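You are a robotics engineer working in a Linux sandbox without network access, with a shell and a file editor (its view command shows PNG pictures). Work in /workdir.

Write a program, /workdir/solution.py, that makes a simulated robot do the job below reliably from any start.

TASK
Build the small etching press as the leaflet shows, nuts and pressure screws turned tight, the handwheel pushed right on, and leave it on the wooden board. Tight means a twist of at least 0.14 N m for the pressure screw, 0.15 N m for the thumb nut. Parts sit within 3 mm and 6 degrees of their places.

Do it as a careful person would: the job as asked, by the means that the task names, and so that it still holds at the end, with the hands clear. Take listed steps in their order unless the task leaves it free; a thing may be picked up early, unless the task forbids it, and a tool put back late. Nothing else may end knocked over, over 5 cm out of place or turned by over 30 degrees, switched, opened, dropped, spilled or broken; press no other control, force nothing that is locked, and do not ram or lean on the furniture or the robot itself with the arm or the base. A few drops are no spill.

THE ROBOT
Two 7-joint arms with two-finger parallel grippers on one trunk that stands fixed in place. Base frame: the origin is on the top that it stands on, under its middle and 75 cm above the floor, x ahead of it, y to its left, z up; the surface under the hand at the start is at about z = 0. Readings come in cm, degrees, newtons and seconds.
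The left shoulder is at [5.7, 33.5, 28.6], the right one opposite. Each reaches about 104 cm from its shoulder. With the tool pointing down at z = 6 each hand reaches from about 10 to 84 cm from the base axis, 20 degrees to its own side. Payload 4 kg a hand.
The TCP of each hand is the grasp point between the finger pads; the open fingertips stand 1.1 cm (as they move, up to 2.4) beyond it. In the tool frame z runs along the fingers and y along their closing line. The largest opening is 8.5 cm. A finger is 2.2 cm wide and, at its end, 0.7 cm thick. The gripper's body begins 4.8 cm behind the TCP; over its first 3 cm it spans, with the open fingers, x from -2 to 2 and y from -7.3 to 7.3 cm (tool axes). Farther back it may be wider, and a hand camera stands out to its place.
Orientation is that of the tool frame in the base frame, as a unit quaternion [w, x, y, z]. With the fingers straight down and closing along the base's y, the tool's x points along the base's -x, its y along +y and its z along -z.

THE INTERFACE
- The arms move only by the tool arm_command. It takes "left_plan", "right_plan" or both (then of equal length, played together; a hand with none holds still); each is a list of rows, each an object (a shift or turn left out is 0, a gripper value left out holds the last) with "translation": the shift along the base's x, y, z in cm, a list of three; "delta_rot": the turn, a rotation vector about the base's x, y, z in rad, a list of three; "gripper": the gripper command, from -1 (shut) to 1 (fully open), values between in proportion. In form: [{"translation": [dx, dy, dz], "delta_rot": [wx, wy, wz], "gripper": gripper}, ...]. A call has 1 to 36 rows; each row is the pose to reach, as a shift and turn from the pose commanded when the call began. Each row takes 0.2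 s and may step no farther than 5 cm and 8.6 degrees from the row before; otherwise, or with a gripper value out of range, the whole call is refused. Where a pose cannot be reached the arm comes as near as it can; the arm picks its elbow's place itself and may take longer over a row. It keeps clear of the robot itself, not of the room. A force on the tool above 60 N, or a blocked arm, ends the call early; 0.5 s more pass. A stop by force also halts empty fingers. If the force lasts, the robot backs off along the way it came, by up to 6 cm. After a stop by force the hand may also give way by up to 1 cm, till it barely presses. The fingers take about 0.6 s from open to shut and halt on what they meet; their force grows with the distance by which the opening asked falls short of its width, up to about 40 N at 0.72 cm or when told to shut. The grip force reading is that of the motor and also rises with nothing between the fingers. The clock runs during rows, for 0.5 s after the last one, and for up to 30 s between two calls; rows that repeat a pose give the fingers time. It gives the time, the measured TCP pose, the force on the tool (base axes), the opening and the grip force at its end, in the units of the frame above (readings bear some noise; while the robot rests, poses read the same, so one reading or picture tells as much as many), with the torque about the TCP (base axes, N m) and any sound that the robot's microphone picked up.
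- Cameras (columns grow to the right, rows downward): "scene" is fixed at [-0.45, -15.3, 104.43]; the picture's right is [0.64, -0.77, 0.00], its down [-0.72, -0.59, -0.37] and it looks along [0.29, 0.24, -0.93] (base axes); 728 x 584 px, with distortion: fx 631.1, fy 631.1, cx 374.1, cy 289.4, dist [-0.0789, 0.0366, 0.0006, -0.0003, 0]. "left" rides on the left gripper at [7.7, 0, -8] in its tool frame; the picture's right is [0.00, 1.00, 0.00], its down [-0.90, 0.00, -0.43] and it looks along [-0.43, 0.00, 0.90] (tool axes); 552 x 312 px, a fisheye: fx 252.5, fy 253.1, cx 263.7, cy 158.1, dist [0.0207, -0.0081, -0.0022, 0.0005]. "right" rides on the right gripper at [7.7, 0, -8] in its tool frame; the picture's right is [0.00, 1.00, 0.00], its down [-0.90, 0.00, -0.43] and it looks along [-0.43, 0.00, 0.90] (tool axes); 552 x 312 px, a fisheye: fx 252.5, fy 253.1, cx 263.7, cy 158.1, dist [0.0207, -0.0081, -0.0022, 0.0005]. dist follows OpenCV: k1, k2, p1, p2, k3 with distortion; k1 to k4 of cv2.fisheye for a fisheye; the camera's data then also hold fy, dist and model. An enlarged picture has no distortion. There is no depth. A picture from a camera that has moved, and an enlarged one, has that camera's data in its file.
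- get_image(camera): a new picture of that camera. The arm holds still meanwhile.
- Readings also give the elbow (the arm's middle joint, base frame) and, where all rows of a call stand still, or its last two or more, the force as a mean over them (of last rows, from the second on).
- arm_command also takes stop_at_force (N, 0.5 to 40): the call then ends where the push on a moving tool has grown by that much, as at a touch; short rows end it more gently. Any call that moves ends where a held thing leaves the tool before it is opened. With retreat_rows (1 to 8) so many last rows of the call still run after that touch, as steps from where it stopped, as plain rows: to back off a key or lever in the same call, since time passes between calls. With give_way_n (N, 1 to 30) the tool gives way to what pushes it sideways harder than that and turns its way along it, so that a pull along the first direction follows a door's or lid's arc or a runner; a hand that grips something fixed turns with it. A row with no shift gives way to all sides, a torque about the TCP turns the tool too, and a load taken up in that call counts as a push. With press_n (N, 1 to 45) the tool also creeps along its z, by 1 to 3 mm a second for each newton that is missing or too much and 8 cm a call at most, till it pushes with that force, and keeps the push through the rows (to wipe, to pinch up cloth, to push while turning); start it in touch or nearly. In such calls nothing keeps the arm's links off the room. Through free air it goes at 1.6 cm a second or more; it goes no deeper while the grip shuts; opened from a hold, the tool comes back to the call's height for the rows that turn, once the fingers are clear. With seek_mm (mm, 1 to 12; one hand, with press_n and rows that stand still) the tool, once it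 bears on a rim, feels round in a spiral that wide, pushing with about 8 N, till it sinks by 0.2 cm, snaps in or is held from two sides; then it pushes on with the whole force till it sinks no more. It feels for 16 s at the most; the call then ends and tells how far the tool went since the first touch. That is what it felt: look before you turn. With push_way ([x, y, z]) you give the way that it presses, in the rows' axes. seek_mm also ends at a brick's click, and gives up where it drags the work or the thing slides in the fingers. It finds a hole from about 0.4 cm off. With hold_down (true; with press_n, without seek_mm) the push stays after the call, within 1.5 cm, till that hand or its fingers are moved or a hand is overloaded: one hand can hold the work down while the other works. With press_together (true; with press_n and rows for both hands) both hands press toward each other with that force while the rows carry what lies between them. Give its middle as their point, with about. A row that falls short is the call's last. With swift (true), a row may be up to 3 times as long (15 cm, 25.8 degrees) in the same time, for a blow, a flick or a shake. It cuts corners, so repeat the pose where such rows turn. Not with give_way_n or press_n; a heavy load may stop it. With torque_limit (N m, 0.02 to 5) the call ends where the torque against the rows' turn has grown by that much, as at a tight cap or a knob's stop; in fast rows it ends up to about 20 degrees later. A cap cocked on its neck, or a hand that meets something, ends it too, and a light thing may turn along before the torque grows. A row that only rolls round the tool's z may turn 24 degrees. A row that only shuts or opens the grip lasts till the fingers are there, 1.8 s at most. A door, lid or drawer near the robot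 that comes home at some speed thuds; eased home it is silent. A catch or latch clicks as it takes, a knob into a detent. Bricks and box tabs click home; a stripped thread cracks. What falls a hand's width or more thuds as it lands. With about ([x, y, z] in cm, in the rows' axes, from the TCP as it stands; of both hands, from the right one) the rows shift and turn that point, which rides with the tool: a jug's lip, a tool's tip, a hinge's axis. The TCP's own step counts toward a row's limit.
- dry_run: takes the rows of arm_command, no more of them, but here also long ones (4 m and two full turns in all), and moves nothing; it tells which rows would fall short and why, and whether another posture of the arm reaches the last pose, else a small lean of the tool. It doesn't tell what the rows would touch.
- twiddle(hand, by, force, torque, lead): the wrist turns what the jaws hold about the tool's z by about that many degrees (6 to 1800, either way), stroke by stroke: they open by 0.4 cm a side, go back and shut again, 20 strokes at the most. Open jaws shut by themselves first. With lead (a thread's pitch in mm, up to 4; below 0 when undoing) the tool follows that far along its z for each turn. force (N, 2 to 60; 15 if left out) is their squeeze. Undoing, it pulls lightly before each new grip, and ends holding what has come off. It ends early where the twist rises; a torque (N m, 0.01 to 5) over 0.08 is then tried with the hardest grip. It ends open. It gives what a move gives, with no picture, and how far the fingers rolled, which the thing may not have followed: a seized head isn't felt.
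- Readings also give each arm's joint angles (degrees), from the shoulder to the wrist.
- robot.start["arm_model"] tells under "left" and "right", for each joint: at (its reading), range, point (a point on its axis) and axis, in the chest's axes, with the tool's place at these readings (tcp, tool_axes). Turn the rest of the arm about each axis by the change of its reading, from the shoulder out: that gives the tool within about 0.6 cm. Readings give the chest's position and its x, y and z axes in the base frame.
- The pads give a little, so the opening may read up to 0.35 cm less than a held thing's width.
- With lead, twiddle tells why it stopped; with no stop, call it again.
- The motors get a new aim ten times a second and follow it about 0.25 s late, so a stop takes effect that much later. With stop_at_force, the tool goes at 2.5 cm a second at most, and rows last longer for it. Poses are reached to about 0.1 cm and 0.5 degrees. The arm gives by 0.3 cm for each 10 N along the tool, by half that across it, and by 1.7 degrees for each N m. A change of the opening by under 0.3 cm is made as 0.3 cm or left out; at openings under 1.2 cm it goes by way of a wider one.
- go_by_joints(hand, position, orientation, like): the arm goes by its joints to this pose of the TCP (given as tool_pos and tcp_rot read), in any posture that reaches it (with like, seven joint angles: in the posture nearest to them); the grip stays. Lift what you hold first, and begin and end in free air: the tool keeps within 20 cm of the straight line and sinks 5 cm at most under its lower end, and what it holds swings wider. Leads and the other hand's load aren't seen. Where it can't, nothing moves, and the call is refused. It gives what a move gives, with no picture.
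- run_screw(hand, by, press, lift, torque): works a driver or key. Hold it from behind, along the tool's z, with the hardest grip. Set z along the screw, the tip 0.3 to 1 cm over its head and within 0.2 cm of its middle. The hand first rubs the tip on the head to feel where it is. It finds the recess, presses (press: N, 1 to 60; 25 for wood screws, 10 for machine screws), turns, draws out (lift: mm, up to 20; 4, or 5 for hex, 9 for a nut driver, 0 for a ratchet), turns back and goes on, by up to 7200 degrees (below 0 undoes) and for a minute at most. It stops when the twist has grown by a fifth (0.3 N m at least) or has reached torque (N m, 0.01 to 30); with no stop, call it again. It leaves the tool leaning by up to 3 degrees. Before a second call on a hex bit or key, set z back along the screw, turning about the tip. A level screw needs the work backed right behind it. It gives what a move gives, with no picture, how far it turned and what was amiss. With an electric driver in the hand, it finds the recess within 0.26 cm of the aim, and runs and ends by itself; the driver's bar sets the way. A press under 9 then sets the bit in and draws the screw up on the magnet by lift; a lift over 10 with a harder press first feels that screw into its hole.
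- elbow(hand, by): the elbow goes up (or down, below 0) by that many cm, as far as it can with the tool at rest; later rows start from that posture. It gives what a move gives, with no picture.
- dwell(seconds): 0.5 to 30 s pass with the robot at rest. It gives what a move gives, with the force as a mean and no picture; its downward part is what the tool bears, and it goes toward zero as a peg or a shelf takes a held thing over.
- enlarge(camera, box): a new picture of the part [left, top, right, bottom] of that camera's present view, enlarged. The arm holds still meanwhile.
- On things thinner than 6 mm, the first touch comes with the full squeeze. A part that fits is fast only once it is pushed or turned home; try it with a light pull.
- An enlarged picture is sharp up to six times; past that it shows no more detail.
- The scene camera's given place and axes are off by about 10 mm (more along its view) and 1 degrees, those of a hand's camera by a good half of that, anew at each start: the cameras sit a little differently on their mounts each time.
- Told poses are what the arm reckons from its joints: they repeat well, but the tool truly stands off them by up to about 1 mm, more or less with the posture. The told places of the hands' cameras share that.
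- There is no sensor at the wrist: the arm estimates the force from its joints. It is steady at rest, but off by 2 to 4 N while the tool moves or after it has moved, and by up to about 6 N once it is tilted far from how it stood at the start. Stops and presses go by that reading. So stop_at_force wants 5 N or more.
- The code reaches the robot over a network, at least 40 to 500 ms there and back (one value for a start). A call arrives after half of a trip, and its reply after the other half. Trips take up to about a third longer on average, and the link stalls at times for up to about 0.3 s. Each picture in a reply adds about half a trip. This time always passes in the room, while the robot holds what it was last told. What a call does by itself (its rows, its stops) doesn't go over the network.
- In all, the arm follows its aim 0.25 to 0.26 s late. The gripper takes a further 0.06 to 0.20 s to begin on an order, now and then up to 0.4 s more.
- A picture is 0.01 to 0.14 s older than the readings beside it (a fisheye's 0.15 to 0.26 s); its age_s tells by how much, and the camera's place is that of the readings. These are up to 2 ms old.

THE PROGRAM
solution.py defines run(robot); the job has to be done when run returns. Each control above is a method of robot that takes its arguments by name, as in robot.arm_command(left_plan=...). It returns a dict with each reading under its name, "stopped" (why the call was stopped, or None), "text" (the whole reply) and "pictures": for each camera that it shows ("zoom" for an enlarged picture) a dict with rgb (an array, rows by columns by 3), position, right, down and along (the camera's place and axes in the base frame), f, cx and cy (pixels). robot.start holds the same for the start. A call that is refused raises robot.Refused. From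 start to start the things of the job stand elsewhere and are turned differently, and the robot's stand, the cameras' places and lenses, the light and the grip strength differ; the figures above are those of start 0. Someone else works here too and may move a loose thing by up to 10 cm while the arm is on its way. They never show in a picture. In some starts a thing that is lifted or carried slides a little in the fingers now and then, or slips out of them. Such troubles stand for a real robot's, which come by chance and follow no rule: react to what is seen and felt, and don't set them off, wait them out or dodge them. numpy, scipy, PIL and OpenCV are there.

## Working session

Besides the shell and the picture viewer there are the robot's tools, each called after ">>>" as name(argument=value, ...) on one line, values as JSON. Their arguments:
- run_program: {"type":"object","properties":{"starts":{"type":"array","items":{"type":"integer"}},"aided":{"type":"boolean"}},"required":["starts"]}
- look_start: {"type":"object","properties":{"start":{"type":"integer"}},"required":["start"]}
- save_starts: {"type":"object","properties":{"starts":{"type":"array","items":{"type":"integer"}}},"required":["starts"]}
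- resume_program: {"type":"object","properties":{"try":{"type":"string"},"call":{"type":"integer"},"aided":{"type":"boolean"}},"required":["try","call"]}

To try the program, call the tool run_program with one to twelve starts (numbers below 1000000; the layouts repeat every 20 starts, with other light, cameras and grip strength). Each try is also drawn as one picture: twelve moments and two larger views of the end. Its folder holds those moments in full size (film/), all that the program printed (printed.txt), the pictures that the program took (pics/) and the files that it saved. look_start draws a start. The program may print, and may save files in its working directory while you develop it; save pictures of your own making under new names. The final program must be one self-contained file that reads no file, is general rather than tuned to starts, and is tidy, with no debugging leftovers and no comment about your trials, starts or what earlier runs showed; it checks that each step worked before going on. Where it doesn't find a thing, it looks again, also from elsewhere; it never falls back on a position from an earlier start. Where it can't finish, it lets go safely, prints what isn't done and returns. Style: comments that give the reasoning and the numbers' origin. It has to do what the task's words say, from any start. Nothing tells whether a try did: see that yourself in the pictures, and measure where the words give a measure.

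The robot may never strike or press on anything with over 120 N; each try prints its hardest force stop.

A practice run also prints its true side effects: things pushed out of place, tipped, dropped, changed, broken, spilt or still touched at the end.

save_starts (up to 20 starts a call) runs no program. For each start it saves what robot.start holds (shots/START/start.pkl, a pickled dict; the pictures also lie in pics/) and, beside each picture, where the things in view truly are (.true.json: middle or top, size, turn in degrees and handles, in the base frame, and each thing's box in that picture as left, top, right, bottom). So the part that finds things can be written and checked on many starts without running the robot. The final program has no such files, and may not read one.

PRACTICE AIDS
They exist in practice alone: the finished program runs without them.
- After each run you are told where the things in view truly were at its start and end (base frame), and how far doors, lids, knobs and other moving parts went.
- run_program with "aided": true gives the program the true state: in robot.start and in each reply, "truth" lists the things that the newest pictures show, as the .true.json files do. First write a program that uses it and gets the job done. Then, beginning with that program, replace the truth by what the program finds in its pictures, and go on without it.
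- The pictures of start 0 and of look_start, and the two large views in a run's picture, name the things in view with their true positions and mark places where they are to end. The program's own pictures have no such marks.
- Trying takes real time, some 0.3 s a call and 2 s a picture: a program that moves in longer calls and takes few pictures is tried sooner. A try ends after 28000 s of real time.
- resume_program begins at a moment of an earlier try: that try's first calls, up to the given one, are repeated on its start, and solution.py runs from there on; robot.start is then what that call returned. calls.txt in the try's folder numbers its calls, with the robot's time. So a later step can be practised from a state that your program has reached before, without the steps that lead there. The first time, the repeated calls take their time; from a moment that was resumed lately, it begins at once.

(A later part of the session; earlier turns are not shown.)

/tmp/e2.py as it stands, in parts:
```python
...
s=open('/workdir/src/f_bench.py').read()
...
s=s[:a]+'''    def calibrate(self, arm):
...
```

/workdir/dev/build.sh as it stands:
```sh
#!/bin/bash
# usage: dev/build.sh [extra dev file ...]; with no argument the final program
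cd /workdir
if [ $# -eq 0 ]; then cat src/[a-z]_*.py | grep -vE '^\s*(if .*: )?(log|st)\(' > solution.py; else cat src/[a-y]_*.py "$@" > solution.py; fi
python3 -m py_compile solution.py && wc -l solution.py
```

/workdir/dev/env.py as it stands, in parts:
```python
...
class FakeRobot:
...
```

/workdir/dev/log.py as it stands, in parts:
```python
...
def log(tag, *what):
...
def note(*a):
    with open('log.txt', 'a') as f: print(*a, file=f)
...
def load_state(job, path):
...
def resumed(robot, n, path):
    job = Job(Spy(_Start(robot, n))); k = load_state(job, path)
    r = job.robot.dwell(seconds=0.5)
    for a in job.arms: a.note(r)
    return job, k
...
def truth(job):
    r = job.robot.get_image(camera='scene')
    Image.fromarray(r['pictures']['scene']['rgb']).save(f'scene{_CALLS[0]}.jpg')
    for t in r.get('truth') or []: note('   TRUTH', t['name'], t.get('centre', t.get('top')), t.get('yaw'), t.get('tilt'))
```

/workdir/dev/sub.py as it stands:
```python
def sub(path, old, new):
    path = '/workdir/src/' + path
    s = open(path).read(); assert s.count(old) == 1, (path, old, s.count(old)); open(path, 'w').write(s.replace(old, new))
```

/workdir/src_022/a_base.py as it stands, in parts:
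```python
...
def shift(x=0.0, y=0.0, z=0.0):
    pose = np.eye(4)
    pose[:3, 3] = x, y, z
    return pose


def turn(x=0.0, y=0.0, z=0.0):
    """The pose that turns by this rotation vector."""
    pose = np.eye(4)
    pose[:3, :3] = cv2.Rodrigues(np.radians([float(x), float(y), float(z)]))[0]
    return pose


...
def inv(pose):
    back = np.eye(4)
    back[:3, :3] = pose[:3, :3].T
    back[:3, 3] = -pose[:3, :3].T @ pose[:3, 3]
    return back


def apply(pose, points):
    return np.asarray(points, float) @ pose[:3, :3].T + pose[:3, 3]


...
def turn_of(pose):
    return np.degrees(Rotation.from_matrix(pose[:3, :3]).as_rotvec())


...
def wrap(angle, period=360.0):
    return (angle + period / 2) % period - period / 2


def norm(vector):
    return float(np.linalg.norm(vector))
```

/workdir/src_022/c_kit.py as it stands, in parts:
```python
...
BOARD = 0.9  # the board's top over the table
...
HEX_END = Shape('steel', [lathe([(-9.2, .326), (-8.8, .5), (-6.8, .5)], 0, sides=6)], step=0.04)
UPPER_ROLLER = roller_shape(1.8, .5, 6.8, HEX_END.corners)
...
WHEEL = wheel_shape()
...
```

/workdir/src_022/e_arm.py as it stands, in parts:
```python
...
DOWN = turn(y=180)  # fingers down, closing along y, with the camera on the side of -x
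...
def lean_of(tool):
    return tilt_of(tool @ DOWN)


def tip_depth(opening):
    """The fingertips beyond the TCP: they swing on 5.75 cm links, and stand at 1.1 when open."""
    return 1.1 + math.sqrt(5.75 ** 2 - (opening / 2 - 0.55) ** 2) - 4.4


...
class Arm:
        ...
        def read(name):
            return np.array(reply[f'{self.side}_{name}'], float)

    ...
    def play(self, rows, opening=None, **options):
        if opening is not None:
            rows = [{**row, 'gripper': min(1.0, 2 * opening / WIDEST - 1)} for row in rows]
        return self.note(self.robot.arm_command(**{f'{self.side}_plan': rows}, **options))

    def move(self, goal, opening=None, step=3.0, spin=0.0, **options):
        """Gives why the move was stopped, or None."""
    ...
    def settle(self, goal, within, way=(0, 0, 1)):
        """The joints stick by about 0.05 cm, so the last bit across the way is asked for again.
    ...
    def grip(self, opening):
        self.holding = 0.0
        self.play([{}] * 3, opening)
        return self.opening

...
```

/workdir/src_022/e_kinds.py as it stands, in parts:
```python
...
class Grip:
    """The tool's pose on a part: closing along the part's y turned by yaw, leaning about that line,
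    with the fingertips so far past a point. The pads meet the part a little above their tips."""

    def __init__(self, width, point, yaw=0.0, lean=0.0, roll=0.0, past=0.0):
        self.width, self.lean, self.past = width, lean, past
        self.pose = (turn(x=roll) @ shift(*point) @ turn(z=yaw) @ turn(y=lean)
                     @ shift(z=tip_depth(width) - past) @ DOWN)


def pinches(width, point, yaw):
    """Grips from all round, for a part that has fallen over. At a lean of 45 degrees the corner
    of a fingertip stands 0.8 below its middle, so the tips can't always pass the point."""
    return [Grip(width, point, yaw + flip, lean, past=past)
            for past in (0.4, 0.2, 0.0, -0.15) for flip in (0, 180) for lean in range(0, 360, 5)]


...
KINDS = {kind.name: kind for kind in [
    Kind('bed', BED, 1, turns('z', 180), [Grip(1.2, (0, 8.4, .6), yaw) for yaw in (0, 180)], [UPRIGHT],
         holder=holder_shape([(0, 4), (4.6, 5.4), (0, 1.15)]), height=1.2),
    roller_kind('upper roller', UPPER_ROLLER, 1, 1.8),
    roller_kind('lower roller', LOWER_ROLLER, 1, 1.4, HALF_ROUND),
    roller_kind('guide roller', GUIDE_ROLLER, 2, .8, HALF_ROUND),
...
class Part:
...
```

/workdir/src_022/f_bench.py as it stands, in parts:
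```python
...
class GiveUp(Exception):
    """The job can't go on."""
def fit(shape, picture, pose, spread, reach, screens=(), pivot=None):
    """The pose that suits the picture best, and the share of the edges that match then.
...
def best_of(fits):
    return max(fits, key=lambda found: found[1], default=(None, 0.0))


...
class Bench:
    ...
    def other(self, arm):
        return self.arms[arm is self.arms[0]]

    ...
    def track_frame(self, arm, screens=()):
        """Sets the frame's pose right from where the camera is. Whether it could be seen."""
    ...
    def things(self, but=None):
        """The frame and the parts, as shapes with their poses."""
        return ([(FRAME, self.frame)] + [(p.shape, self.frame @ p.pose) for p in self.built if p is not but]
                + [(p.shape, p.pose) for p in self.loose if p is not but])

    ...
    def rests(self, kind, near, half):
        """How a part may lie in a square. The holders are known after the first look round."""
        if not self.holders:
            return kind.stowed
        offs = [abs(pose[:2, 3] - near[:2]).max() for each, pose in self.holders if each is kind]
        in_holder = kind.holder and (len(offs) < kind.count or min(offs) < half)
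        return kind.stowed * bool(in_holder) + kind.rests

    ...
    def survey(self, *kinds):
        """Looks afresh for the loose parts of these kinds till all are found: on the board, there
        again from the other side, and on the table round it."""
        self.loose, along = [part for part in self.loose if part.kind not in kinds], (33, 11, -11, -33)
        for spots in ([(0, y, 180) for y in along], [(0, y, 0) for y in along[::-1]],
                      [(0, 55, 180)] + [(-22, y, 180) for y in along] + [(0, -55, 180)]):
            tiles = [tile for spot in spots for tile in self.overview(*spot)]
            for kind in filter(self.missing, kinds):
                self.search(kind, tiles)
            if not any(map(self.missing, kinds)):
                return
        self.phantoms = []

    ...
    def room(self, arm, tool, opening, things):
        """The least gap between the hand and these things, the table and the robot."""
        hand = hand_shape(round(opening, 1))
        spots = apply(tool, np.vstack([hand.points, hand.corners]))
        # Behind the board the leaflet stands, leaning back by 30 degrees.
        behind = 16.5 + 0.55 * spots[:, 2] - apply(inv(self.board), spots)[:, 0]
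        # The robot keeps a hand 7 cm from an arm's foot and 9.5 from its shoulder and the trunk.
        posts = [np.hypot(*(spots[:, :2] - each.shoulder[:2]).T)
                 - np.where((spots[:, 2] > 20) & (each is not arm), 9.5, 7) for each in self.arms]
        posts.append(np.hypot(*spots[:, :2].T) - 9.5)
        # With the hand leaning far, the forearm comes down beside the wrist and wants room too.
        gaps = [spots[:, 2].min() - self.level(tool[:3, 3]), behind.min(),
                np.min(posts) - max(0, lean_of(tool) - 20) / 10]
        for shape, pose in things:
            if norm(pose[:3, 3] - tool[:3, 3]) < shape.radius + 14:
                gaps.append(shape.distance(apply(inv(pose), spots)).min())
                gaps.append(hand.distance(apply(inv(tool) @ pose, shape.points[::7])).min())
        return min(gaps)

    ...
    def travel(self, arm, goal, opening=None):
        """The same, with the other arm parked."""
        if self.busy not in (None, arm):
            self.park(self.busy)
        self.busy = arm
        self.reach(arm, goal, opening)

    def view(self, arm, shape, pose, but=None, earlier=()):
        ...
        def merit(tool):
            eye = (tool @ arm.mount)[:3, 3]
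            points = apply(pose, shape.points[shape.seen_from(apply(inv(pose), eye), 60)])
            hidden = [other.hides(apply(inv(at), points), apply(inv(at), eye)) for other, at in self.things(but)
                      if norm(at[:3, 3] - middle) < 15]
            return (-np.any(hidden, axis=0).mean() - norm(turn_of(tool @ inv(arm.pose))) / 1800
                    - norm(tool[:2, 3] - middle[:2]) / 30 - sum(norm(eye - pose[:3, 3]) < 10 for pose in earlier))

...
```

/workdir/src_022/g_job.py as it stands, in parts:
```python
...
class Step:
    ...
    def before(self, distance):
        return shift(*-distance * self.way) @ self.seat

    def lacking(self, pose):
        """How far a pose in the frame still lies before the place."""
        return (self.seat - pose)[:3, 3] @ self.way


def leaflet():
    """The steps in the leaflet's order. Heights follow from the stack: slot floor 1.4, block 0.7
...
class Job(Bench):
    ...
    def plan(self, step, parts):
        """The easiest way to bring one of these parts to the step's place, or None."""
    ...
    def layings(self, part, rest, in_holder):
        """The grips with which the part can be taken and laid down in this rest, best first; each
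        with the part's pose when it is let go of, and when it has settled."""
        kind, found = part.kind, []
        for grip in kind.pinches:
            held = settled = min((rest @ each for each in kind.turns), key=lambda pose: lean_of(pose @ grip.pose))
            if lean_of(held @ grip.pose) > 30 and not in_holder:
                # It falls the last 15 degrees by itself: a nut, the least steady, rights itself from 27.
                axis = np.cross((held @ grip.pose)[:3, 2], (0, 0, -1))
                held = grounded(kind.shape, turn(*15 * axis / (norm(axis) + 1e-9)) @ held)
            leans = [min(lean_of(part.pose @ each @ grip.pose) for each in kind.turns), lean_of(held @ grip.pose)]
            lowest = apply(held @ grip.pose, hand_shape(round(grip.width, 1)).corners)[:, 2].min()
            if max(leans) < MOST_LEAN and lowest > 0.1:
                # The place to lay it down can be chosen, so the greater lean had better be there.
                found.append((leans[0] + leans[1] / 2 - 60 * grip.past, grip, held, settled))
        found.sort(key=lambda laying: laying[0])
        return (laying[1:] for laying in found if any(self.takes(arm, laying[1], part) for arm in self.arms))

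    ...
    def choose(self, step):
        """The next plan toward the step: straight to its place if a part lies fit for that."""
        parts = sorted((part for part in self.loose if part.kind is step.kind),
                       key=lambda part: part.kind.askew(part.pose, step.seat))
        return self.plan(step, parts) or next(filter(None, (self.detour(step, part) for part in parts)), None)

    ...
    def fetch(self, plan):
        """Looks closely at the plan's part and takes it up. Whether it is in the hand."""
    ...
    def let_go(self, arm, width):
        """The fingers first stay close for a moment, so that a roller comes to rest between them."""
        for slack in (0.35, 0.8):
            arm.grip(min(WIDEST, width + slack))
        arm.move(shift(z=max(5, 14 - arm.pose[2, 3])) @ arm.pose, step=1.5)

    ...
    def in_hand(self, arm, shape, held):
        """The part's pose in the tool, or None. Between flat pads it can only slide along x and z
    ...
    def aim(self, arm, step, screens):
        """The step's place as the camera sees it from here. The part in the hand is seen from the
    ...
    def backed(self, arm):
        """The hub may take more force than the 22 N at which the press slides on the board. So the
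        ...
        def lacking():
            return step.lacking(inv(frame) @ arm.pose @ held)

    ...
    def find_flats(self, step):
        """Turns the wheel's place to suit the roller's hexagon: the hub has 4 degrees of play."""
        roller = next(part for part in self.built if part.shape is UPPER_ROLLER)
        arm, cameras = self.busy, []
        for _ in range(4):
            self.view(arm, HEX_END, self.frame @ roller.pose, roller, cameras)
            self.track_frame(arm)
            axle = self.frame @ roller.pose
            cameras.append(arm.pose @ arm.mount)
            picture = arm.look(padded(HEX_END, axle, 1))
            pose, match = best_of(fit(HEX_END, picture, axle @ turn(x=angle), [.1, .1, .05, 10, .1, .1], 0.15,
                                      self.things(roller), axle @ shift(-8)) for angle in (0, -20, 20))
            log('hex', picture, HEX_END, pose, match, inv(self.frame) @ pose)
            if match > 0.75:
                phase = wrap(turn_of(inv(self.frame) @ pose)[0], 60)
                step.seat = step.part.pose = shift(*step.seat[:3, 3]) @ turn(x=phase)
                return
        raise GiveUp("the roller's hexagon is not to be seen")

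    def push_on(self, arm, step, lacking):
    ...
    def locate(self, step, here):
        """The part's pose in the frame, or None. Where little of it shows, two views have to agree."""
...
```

View /tmp/a.png

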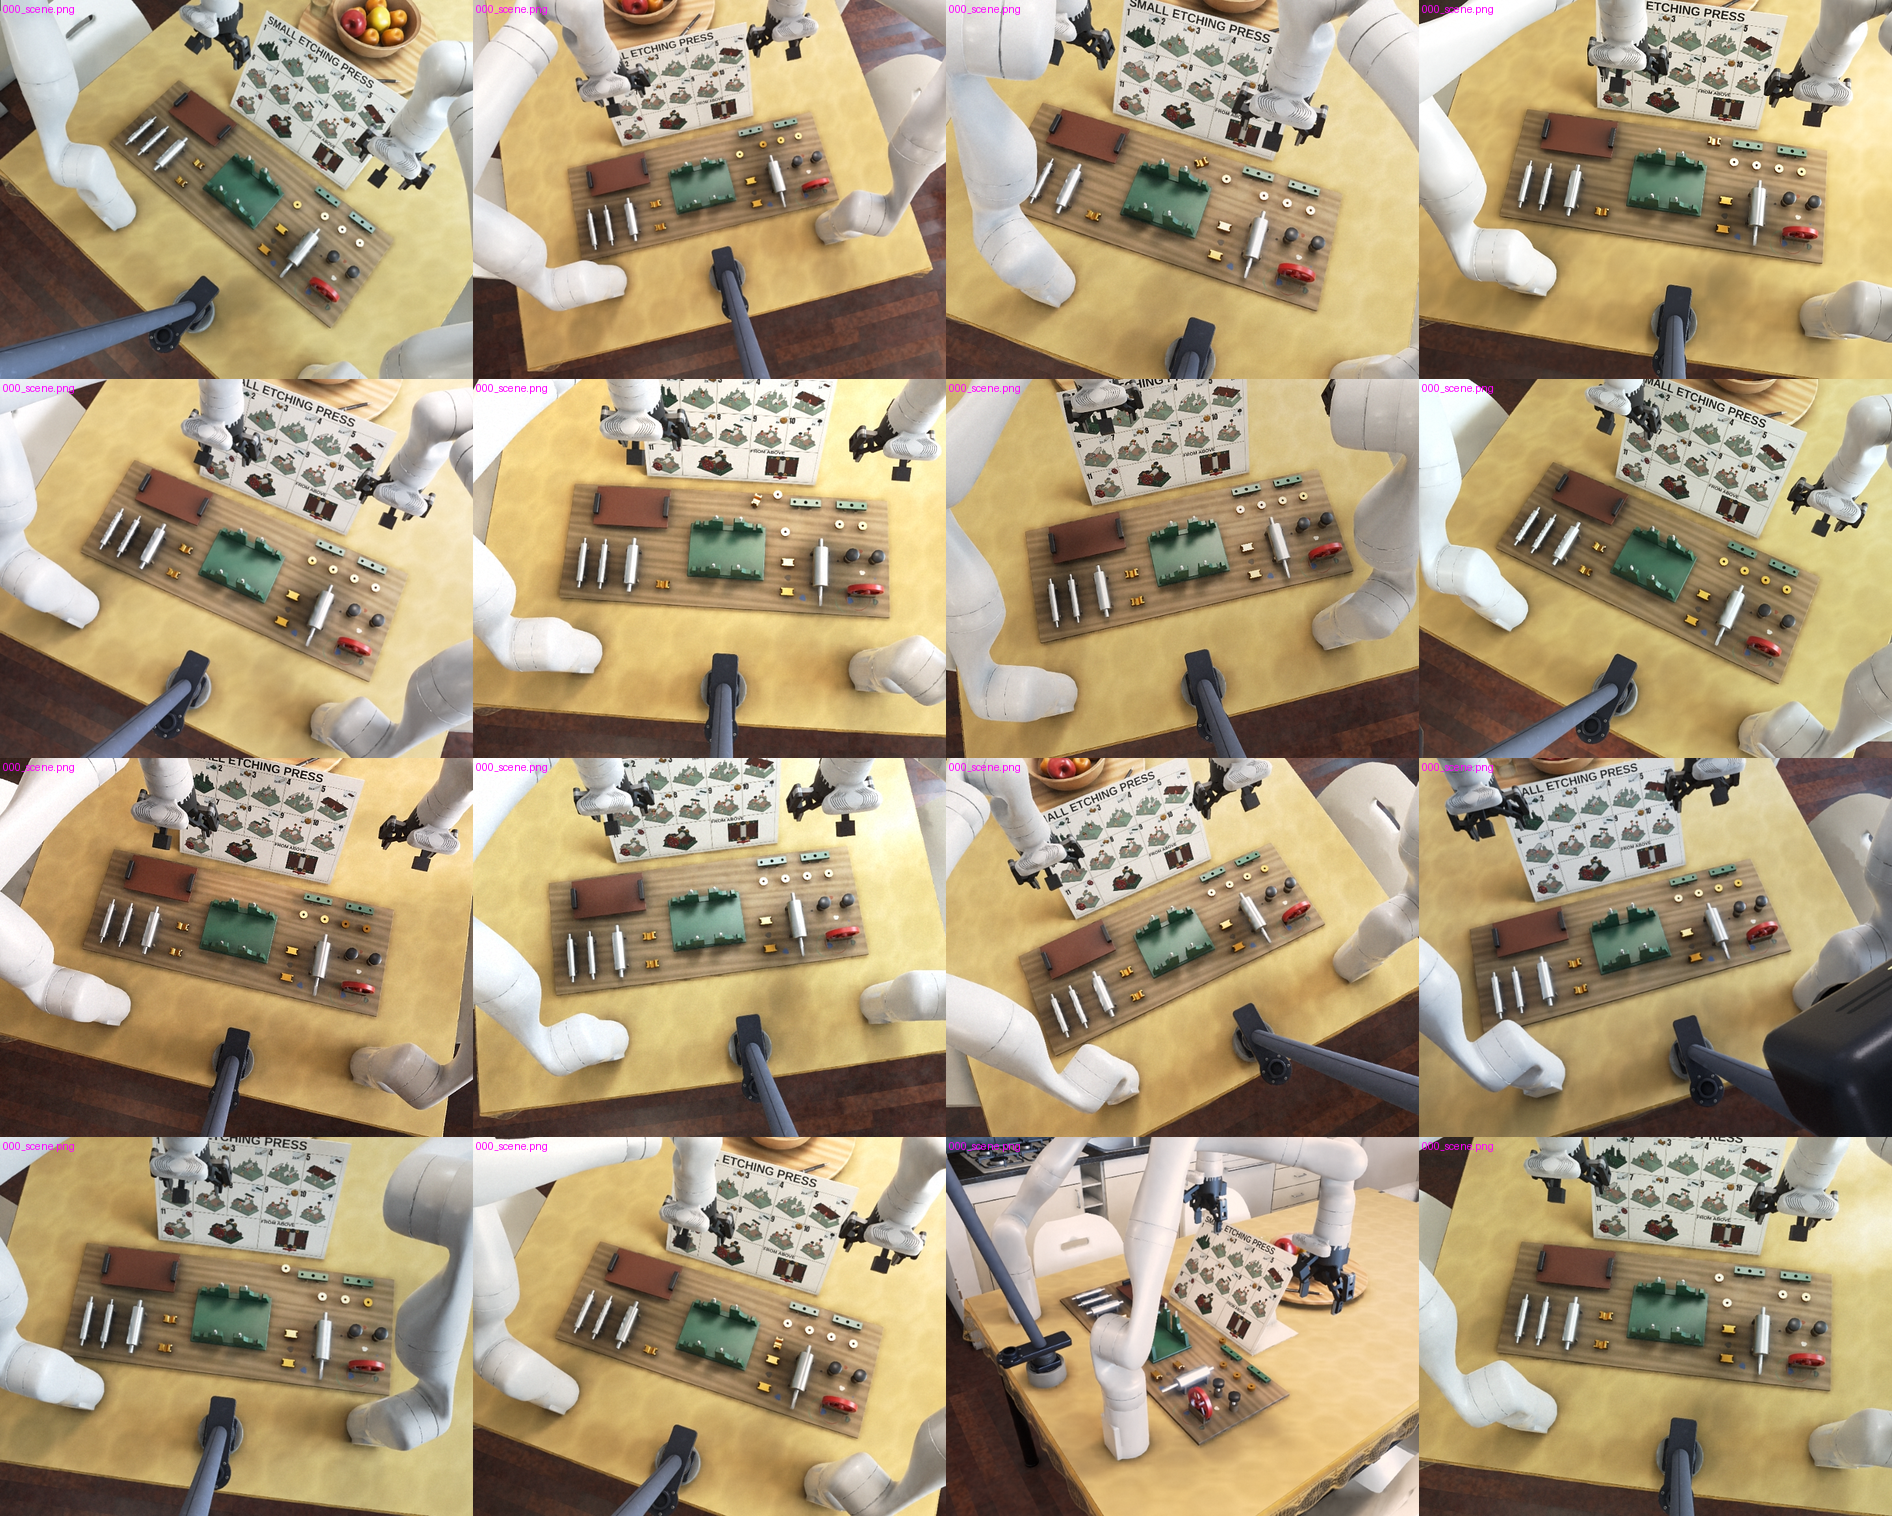

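```bash
cd /workdir && cat > /tmp/e1.py <<'E'
exec(open('/workdir/dev/sub.py').read())
sub('f_bench.py', "sum(norm(eye - pose[:3, 3]) < 10 for pose in earlier))", "sum(norm(eye - pose[:3, 3]) < 5 for pose in earlier))")
sub('f_bench.py', """        # Behind the board the leaflet stands, leaning back by 30 degrees.
        behind = 16.5 + 0.55 * spots[:, 2] - apply(inv(self.board), spots)[:, 0]
""", """        # The leaflet, 43 cm wide, stands 17.7 behind the board's middle and leans back by 30 degrees.
        x, y, _ = apply(inv(self.board), spots).T
        behind = np.maximum(17.5 + 0.5 * spots[:, 2] - x, abs(y) - 23 - spots[:, 2] / 2)
""")
sub('f_bench.py', """                      [(0, 55, 180)] + [(-22, y, 180) for y in along] + [(0, -55, 180)]):""",
"""                      [(20, 33, 180), (0, 55, 180), *[(-22, y, 180) for y in along], (0, -55, 180), (20, -33, 180)]):""")
sub('e_kinds.py', """    with the fingertips so far past a point. The pads meet the part a little above their tips.\"\"\"

    def __init__(self, width, point, yaw=0.0, lean=0.0, roll=0.0, past=0.0):
        self.width, self.lean, self.past = width, lean, past
        self.pose = (turn(x=roll) @ shift(*point) @ turn(z=yaw) @ turn(y=lean)
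                     @ shift(z=tip_depth(width) - past) @ DOWN)
""", """    with the fingertips so far past a point and aside of it. The pads meet the part a little above
    their tips.\"\"\"

    def __init__(self, width, point, yaw=0.0, lean=0.0, roll=0.0, past=0.0, aside=0.0):
        self.width, self.lean, self.past, self.aside = width, lean, past, aside
        self.pose = (turn(x=roll) @ shift(*point) @ turn(z=yaw) @ turn(y=lean)
                     @ shift(aside, 0, tip_depth(width) - past) @ DOWN)
""")
sub('e_kinds.py', """    of a fingertip stands 0.8 below its middle, so the tips can't always pass the point.\"\"\"
    return [Grip(width, point, yaw + flip, lean, past=past)
            for past in (0.4, 0.2, 0.0, -0.15) for flip in (0, 180) for lean in range(0, 360, 5)]
""", """    of a fingertip stands 0.8 below its middle, so the tips can't always pass the point. A part that
    lies right against something is taken with one half of the pads.\"\"\"
    return [Grip(width, point, yaw + flip, lean, past=past, aside=aside)
            for past in (0.4, 0.2, 0.0, -0.15) for flip in (0, 180) for lean in range(0, 360, 5)
            for aside in ((0,) if lean % 90 else (0, -0.7, 0.7))]
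""")
sub('g_job.py', "found.append((leans[0] + leans[1] / 2 - 60 * grip.past, grip, held, settled))",
 "found.append((leans[0] + leans[1] / 2 + 60 * (abs(grip.aside) - grip.past), grip, held, settled))")
sub('g_job.py', """        \"\"\"Turns the wheel's place to suit the roller's hexagon: the hub has 4 degrees of play.\"\"\"
        roller = next(part for part in self.built if part.shape is UPPER_ROLLER)
        arm, cameras = self.busy, []
        for _ in range(4):
""", """        \"\"\"Turns the wheel's place to suit the roller's hexagon: the hub has 3 degrees of play.
        A flat that is seen at a slant mirrors the board and hardly shows, so that a wrong turn
        matches up to four edges in five. Hence the best of several views counts.\"\"\"
        roller = next(part for part in self.built if part.shape is UPPER_ROLLER)
        arm, cameras, finds = self.busy, [], []
        while len(finds) < (3 if best_of(finds)[1] > 0.85 else 6):
""")
sub('g_job.py', """            pose, match = best_of(fit(HEX_END, picture, axle @ turn(x=angle), [.1, .1, .05, 10, .1, .1], 0.15,
                                      self.things(roller), axle @ shift(-8)) for angle in (0, -20, 20))
            log('hex', picture, HEX_END, pose, match, inv(self.frame) @ pose)
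            if match > 0.75:
                phase = wrap(turn_of(inv(self.frame) @ pose)[0], 60)
                step.seat = step.part.pose = shift(*step.seat[:3, 3]) @ turn(x=phase)
                return
        raise GiveUp("the roller's hexagon is not to be seen")
""", """            pose, match = best_of(fit(HEX_END, picture, axle @ turn(x=angle), [.1, .1, .05, 10, .1, .1], reach,
                                      self.things(roller), axle @ shift(-8))
                                  for angle in range(-30, 30, 6) for reach in (0.15, 0.06))
            log('hex', picture, HEX_END, pose, match, inv(self.frame) @ pose, 'eye', apply(inv(self.frame), picture.pose[:3, 3]))
            finds.append((wrap(turn_of(inv(self.frame) @ pose)[0], 60), match))
        phase, match = best_of(finds)
        if match < 0.6:
            raise GiveUp("the roller's hexagon is not to be seen")
        step.seat = step.part.pose = shift(*step.seat[:3, 3]) @ turn(x=phase)
""")
E
python3 /tmp/e1.py && cat > /tmp/b.py <<'E'
exec(open('/workdir/dev/env.py').read())
job=Job(FakeRobot(63)); load_state(job,'runs/024_start63/state0.pkl')
steps=leaflet(); job.built=[s.part for s in steps[:10]]
job.loose=[p for p in job.loose if p.kind.name in ('thumb nut','pressure screw','handwheel')]
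base=list(job.loose)
def trial(name,rest,x,y,yaw,k):
    K=KINDS[name]; pose=job.board@shift(0,y,-BOARD)@turn(z=yaw)@K.rests[rest]
    xs=apply(inv(job.board)@pose,K.shape.corners)[:,0].max()
    pose=job.board@shift(x-xs)@inv(job.board)@pose
    job.loose=[p for p in base if p.kind is not K]+[Part(K,pose)]
    t=time.time(); plan=job.choose(steps[k])
    print(name,rest,x,y,yaw,'->',None if plan is None else (plan.arm.side,'detour'*(plan.step is not steps[k]),plan.grip.width,plan.grip.lean,plan.grip.past,plan.grip.aside,round(lean_of(plan.take))),round(time.time()-t),'s',flush=True)
for yaw in (0,4,20,60,90): trial('bridge',0,17.65,-16.5,yaw,10)
trial('bridge',1,17.65,-16.5,0,10)
for r in (0,1,2): trial('thumb nut',r,17.65,-12,10,11)
trial('thumb nut',2,17.65,-12,80,11)
for yaw in (0,90,180,270): trial('pressure screw',0,17.65,-12,yaw,15)
for r,yaw in ((0,0),(0,90),(2,0),(2,90),(3,0),(3,90)): trial('bearing block',r,17.65,-8,yaw,8)
E
python3 /tmp/b.py
```

```text
bridge 0 17.65 -16.5 0 -> ('left', 'detour', 7.4, 170, -0.15, 0, 10) 8 s
bridge 0 17.65 -16.5 4 -> ('left', 'detour', 7.4, 0, 0.2, -0.7, 0) 12 s
bridge 0 17.65 -16.5 20 -> ('left', 'detour', 7.4, 0, 0.2, -0.7, 0) 12 s
bridge 0 17.65 -16.5 60 -> None 48 s
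bridge 0 17.65 -16.5 90 -> ('right', 'detour', 1.8, 15, 0.0, 0, 15) 13 s
bridge 1 17.65 -16.5 0 -> ('left', 'detour', 7.4, 55, 0.0, 0, 35) 1 s
thumb nut 0 17.65 -12 10 -> ('right', 'detour', 2.03, 0, 0.0, 0, 0) 32 s
thumb nut 1 17.65 -12 10 -> ('right', 'detour', 2.03, 160, 0.0, 0, 20) 20 s
thumb nut 2 17.65 -12 10 -> ('right', 'detour', 2.03, 90, -0.15, 0, 30) 27 s
thumb nut 2 17.65 -12 80 -> ('right', 'detour', 2.03, 270, 0.2, -0.7, 0) 31 s
pressure screw 0 17.65 -12 0 -> None 55 s
pressure screw 0 17.65 -12 90 -> ('right', 'detour', 2.9, 285, 0.4, 0, 2) 17 s
pressure screw 0 17.65 -12 180 -> ('left', 'detour', 2.9, 300, 0.0, 0, 31) 8 s
pressure screw 0 17.65 -12 270 -> ('right', 'detour', 2.9, 300, 0.2, 0, 14) 4 s
bearing block 0 17.65 -8 0 -> ('right', 'detour', 3.2, 340, 0.0, 0, 20) 3 s
bearing block 0 17.65 -8 90 -> ('right', 'detour', 1.65, 345, 0.4, 0, 15) 7 s
bearing block 2 17.65 -8 0 -> ('left', 'detour', 3.2, 120, 0.0, 0, 30) 2 s
bearing block 2 17.65 -8 90 -> None 11 s
bearing block 3 17.65 -8 0 -> None 13 s
bearing block 3 17.65 -8 90 -> ('left', 'detour', 1.65, 125, 0.4, 0, 35) 2 s
```

```bash
cd /workdir && cat > /tmp/e2.py <<'E'
exec(open('/workdir/dev/sub.py').read())
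sub('g_job.py', "60 * (abs(grip.aside) - grip.past)", "25 * abs(grip.aside) - 60 * grip.past")
E
python3 /tmp/e2.py && cat > dev/x_13.py <<'E'
def wheel_job(robot, n):
    job, _ = resumed(robot, n, f'/workdir/runs/024_start{n}/state0.pkl')
    steps = leaflet()
    job.built = [s.part for s in steps[:-1]]
    job.loose = [p for p in job.loose if p.shape is WHEEL]
    job.busy = min(job.arms, key=lambda a: norm((a.pose - job.frame)[:2, 3]))
    return job, steps[-1]
def run(robot):
    job, step = wheel_job(robot, 72)
    job.track_frame(job.busy)
    job.find_flats(step)
    plan = job.choose(step); assert job.fetch(plan)
    arm, held = plan.arm, inv(plan.grip.pose)
    frame = job.frame
    def tool(d): return frame @ step.before(d) @ plan.put_turn @ inv(held)
    job.travel(arm, shift(z=5) @ tool(step.entry + 1.2))
    held = job.in_hand(arm, WHEEL, held)
    frame = job.aim(arm, step, [(WHEEL, arm.pose @ held)])
    way = frame[:3, :3] @ step.way
    for d in (0.9, 0.5): arm.move(tool(step.entry + d))
    arm.settle(tool(step.entry + 0.2), 0.025, way)
    def rep(tag, look=False):
        helper = job.other(arm); helper.note(arm.reply)
        log(tag, 'wheel', inv(frame) @ arm.pose @ held @ inv(plan.put_turn) @ inv(step.seat) , 'lack', float(step.lacking(inv(frame) @ arm.pose @ held)), 'F', arm.force, 'M', arm.reply[arm.side + '_moment'], 'helper', helper.pose[:3, 3], helper.force)
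        if look:
            job.track_frame(arm, [(WHEEL, arm.pose @ held)]); log('  frame moved', inv(frame) @ job.frame)
    rep('entry', True)
    with job.backed(arm) as force:
        for d in np.arange(2.2, 0.3, -0.2):
            arm.move(tool(d), step=0.15, stop_at_force=force); rep(f'aim {d:.1f}', d < 0.9)
        for k in range(2):
            arm.play([{}] * 3, press_n=8, seek_mm=2, push_way=list(way)); rep('seek', True)
            lack = step.lacking(inv(frame) @ arm.pose @ held)
            arm.move(shift(*way * (lack - 0.8)) @ arm.pose, step=0.15, stop_at_force=force); rep('again', True)
    job.let_go(arm, 8.0)
    pose = job.locate(step, False); log('located', pose)
    truth(job)
E
dev/build.sh dev/log.py dev/x_13.py
```

```text
1856 solution.py
```

>>> resume_program(try="022_start72", call=756, aided=true)

```text
start 72: the program ran to its end; ended at 2363 s after 81 calls; force stops 0; side effects: none; picture: runs/025_start72/film.png
truly, at the start (base frame, cm): small press frame middle [31.8, 1.1, 5.8], turned -90.0 degrees; wooden board top [32.8, 1.1, 0.0], turned -90.0 degrees; bearing block middle [22.8, 15.6, 1.7], turned -90.0 degrees; bearing block middle [22.8, -13.4, 1.7], turned 90.0 degrees; guide roller middle [26.8, 30.1, 2.4], turned -90.0 degrees; bearing block middle [29.8, 15.6, 1.7], turned -90.0 degrees; bearing block middle [29.8, -13.4, 1.7], turned 90.0 degrees; guide roller middle [26.8, 35.1, 2.4], turned -90.0 degrees; lower roller middle [26.8, 23.1, 3.0], turned -90.0 degrees; upper roller middle [27.6, -20.9, 3.4], turned -90.0 degrees; press bed middle [41.3, 24.6, 3.2], turned -90.0 degrees; handwheel middle [23.8, -30.9, 4.9], turned -90.0 degrees; press bridge middle [45.0, -17.3, 2.0], turned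 -90.0 degrees; press bridge middle [45.0, -28.5, 2.0], turned -90.0 degrees; pressure screw middle [31.8, -27.9, 3.3], turned -90.0 degrees; thumb nut middle [40.0, -14.4, 1.6], turned -90.0 degrees
truly, at the end (base frame, cm): small press frame middle [31.9, 1.1, 5.8], turned -90.0 degrees; wooden board top [32.8, 1.1, 0.0], turned -90.0 degrees; bearing block middle [37.4, 1.1, 3.1], turned -90.0 degrees; bearing block middle [26.3, 1.1, 7.7], turned 90.0 degrees; guide roller middle [31.8, -5.1, 4.1], turned -90.0 degrees; bearing block middle [26.4, 1.1, 3.1], turned -90.0 degrees; bearing block middle [37.3, 1.0, 7.7], turned 90.0 degrees; guide roller middle [31.9, 7.3, 4.1], turned -90.0 degrees; lower roller middle [31.9, 1.1, 3.5], turned -90.0 degrees; upper roller middle [30.7, 1.1, 7.3], turned -91.0 degrees; press bed middle [31.9, 1.3, 6.0], turned -90.0 degrees; handwheel middle [22.5, 1.2, 7.2], turned -90.0 degrees; press bridge middle [37.4, 1.0, 9.1], turned -90.0 degrees; press bridge middle [26.3, 1.1, 9.1], turned -91.0 degrees; pressure screw middle [49.5, -5.2, 1.1], turned 178.0 degrees; thumb nut middle [37.4, -1.6, 10.1], turned -95.0 degrees
```

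```bash
cd /workdir; grep -v "joints" runs/025_start72/log.txt | cut -c1-260; cat runs/025_start72/printed.txt
```

```text
[2|2201s] frame [31.843  1.076  0.899] [-0.   -0.   -0.12] 0.933
[7|2209s] frame [31.801  1.123  0.901] [-0.   -0.01 -0.05] 0.858
[8|2209s] hex [31.817  1.136  7.265] [-13.15   0.02  -0.11] 0.909 [0.018 0.013 6.363] [-13.15   0.03  -0.06] eye [-7.761 -4.419 23.018] -> v001_hex
[13|2224s] frame [31.823  1.103  0.899] [-0.   -0.02 -0.23] 0.791
[14|2224s] hex [31.862  1.131  7.287] [-7.69  0.   -0.23] 0.927 [0.04  0.028 6.388] [-7.68  0.    0.  ] eye [-12.47   -0.322  22.965] -> v002_hex
[18|2232s] frame [31.842  1.136  0.899] [ 0.   -0.02 -0.13] 0.880
[19|2232s] hex [31.892  1.142  7.288] [-7.55 -0.02 -0.14] 0.890 [0.052 0.007 6.388] [-7.55 -0.   -0.01] eye [-8.284  4.485 22.949] -> v003_hex
[26|2256s] take [ 23.822 -30.828   4.921] [ 0.06 -0.02 -0.17] -> v004_take
[30|2264s] shut left [ 23.47 -30.83   5.6 ] [   0.36    0.   -179.89] F [ 1.7  0.2 -0.8] M [0.2, 0.26, 0.16] w 8.010 28.400
[35|2272s] held [20.549  1.132 12.385] [-7.28  0.19 -0.36] 0.895 slid [-0.038 -0.003 -0.03 ] [0.29 0.03 0.13] -> v005_held
[36|2272s] frame [31.845  1.135  0.902] [ 0.01 -0.03 -0.22] 0.873
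[41|2279s] entry wheel [-2.569  0.003 -0.067] [ 0.05  0.55 -0.06] lack 2.507 F [ 1.5  0.4 -2. ] M [0.05, 0.28, -0.12] helper [ 19.75 -62.46  31.99] [-0.4 -0.1 -0.2]
[42|2279s] frame [31.824  1.182  0.874] [ 0.03 -0.01 -0.2 ] 0.820
[42|2279s]   frame moved [-0.021  0.047 -0.027] [0.02 0.02 0.02]
[47|2294s] backed [-0.001  0.033  0.016] right [40.48  1.18  9.07] [ 30.92  -0.36 177.09] F [ 1.3 -0.2  0.9] M [-0.09, -0.49, -0.03] w 0.000 19.200
[48|2296s] aim 2.2 wheel [-2.341 -0.012 -0.012] [-0.06  0.08 -0.14] lack 2.332 F [ 0.6  2.2 -1.7] M [-0.03, 0.32, -0.06] helper [40.48  1.17  9.07] [ 1.2 -0.4  1. ]
[49|2297s] aim 2.0 wheel [-2.144  0.035  0.029] [ 0.17 -0.14 -0.01] lack 2.159 F [-4.3  0.5 -0.8] M [0.11, 0.47, -0.08] helper [40.5   1.16  9.07] [ 1.7 -0.6  0.9]
[50|2299s] aim 1.8 wheel [-2.017  0.013 -0.026] [ 0.28 -0.03 -0.14] lack 2.021 F [-6.8  1.8  1.5] M [0.02, 0.54, -0.04] helper [40.5   1.16  9.08] [ 1.8 -0.4  0.9]
[51|2300s] aim 1.6 wheel [-1.88  -0.007 -0.074] [-0.19  0.31 -0.16] lack 1.845 F [-13.2   0.4   0.4] M [0.1, 0.47, -0.02] helper [40.51  1.16  9.08] [ 2.  -0.5  0.9]
[52|2302s] aim 1.4 wheel [-1.534 -0.007 -0.13 ] [-0.19  0.42 -0.17] lack 1.486 F [-15.3   0.5   1.3] M [0.08, 0.25, 0.04] helper [40.52  1.16  9.09] [ 2.8 -0.5  1.2]
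[53|2303s] aim 1.2 wheel [-1.247  0.095 -0.035] [ 0.39 -0.11  0.33] lack 1.259 F [-15.    0.8  -1.1] M [0.05, 0.37, 0.06] helper [40.53  1.17  9.08] [ 3.1 -0.5  1.1]
[54|2305s] aim 1.0 wheel [-0.992 -0.007 -0.008] [-0.06 -0.16 -0.36] lack 1.010 F [-15.    0.6  -3.8] M [0.05, 0.35, 0.05] helper [40.56  1.15  9.1 ] [ 3.  -0.6  0.9]
[55|2306s] aim 0.8 wheel [-0.884  0.05  -0.026] [0.16 0.11 0.2 ] lack 0.872 F [-15.1   1.2  -3.3] M [-0.01, 0.37, -0.01] helper [40.57  1.16  9.1 ] [ 3.3 -0.4  0.9]
[56|2306s] frame [31.88   1.133  0.863] [ 0.02 -0.   -0.1 ] 0.888
[56|2306s]   frame moved [ 0.035 -0.001 -0.039] [0.01 0.02 0.12]
[57|2308s] aim 0.6 wheel [-0.479 -0.011 -0.   ] [ 0.05 -0.01  0.21] lack 0.480 F [-13.7   0.3  -1.6] M [-0.01, 0.34, -0.08] helper [40.58  1.17  9.1 ] [ 3.5 -0.2  1. ]
[58|2308s] frame [31.9    1.121  0.853] [ 0.01  0.01 -0.19] 0.909
[58|2308s]   frame moved [ 0.055 -0.013 -0.049] [0.   0.03 0.03]
[59|2309s] aim 0.4 wheel [-0.342 -0.097  0.051] [-0.3  -0.16 -0.24] lack 0.359 F [-14.    0.3  -2.2] M [-0.03, 0.31, -0.02] helper [40.59  1.15  9.1 ] [ 3.5 -0.4  0.9]
[60|2309s] frame [31.925  1.129  0.87 ] [ 0.03 -0.01 -0.17] 0.902
[60|2309s]   frame moved [ 0.08  -0.006 -0.031] [0.02 0.02 0.05]
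   <61 arm_command> the left tool went since the first touch: [0.15, 0.06, 0.09]
[61|2326s] seek wheel [-0.151  0.106  0.187] [ 0.62 -0.49 -0.1 ] lack 0.205 F [-7.  -1.8 -4.7] M [0.02, 0.28, 0.1] helper [40.6   1.11  9.08] [ 3.5 -1.3  2.1]
[62|2326s] frame [31.942  1.114  0.874] [ 0.02 -0.   -0.16] 0.938
[62|2326s]   frame moved [ 0.098 -0.02  -0.027] [0.01 0.03 0.06]
[63|2328s] again wheel [-0.167  0.082  0.255] [-0.41 -0.68  0.48] lack 0.242 F [ 4.3 -0.9 -6.8] M [0.02, 0.25, 0.09] helper [40.56  1.1   9.07] [ 2.6 -1.7  1.9]
[64|2328s] frame [31.935  1.126  0.864] [ 0.03  0.01 -0.25] 0.912
[64|2328s]   frame moved [ 0.09  -0.008 -0.037] [ 0.02  0.04 -0.03]
   <65 arm_command> the left tool went since the first touch: [0.11, 0.01, -0.17] | stopped in row 3 (left hand): it sank and bears again, or is held from two sides; the commanded pose is now the measured one
[65|2336s] seek wheel [-0.12  -0.007  0.007] [-0.99 -0.26 -0.01] lack 0.148 F [ 1.9  0.1 -0.2] M [0.1, 0.35, 0.0] helper [40.61  1.1   9.11] [-1.  -1.   0.8]
[66|2336s] frame [31.937  1.187  0.866] [ 0.04  0.01 -0.16] 0.915
[66|2336s]   frame moved [ 0.092  0.052 -0.035] [0.03 0.04 0.06]
[67|2338s] again wheel [-0.129 -0.023  0.075] [-1.33 -0.58  0.25] lack 0.194 F [12.5  1.2 -1.8] M [0.1, 0.19, 0.01] helper [40.61  1.09  9.08] [-1.5 -1.   0.9]
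[68|2338s] frame [31.919  1.152  0.852] [ 0.03  0.03 -0.23] 0.918
[68|2338s]   frame moved [ 0.074  0.018 -0.05 ] [ 0.01  0.05 -0.01]
[68|2338s] after right [40.61  1.09  9.08] [ 30.55  -0.36 177.04] F [-1.5 -1.   0.9] M [-0.11, -0.37, 0.05] w 0.000 24.000
[79|2361s] frame [31.845  1.151  0.857] [ 0.04  0.02 -0.23] 0.827
[80|2361s] measure [22.464  1.236  7.221] [-7.76 -4.92  0.14] 0.917 [-9.383  0.052  6.361] [-0.11 -4.92  0.7 ] -> v006_measure
[80|2361s] located [-9.383  0.052  6.361] [-7.79 -4.96  0.37]
   TRUTH small press frame [31.9, 1.1, 5.8] -90.0 0
   TRUTH wooden board [32.8, 1.1, 0.0] -90.0 None
   TRUTH bearing block [37.4, 1.1, 3.1] -90.0 0
   TRUTH bearing block [26.3, 1.1, 7.7] 90.0 178
   TRUTH guide roller [31.8, -5.1, 4.1] -90.0 90
   TRUTH bearing block [26.4, 1.1, 3.1] -90.0 0
   TRUTH bearing block [37.3, 1.0, 7.7] 90.0 180
   TRUTH guide roller [31.9, 7.3, 4.1] -90.0 90
   TRUTH lower roller [31.9, 1.1, 3.5] -90.0 90
   TRUTH upper roller [30.7, 1.1, 7.3] -91.0 90
   TRUTH press bed [31.9, 1.3, 6.0] -90.0 0
   TRUTH handwheel [22.5, 1.2, 7.2] -90.0 95
   TRUTH press bridge [37.4, 1.0, 9.1] -90.0 0
   TRUTH press bridge [26.3, 1.1, 9.1] -91.0 0
   TRUTH pressure screw [49.5, -5.2, 1.1] 178.0 72
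   TRUTH thumb nut [37.4, -1.6, 10.1] -95.0 0
```

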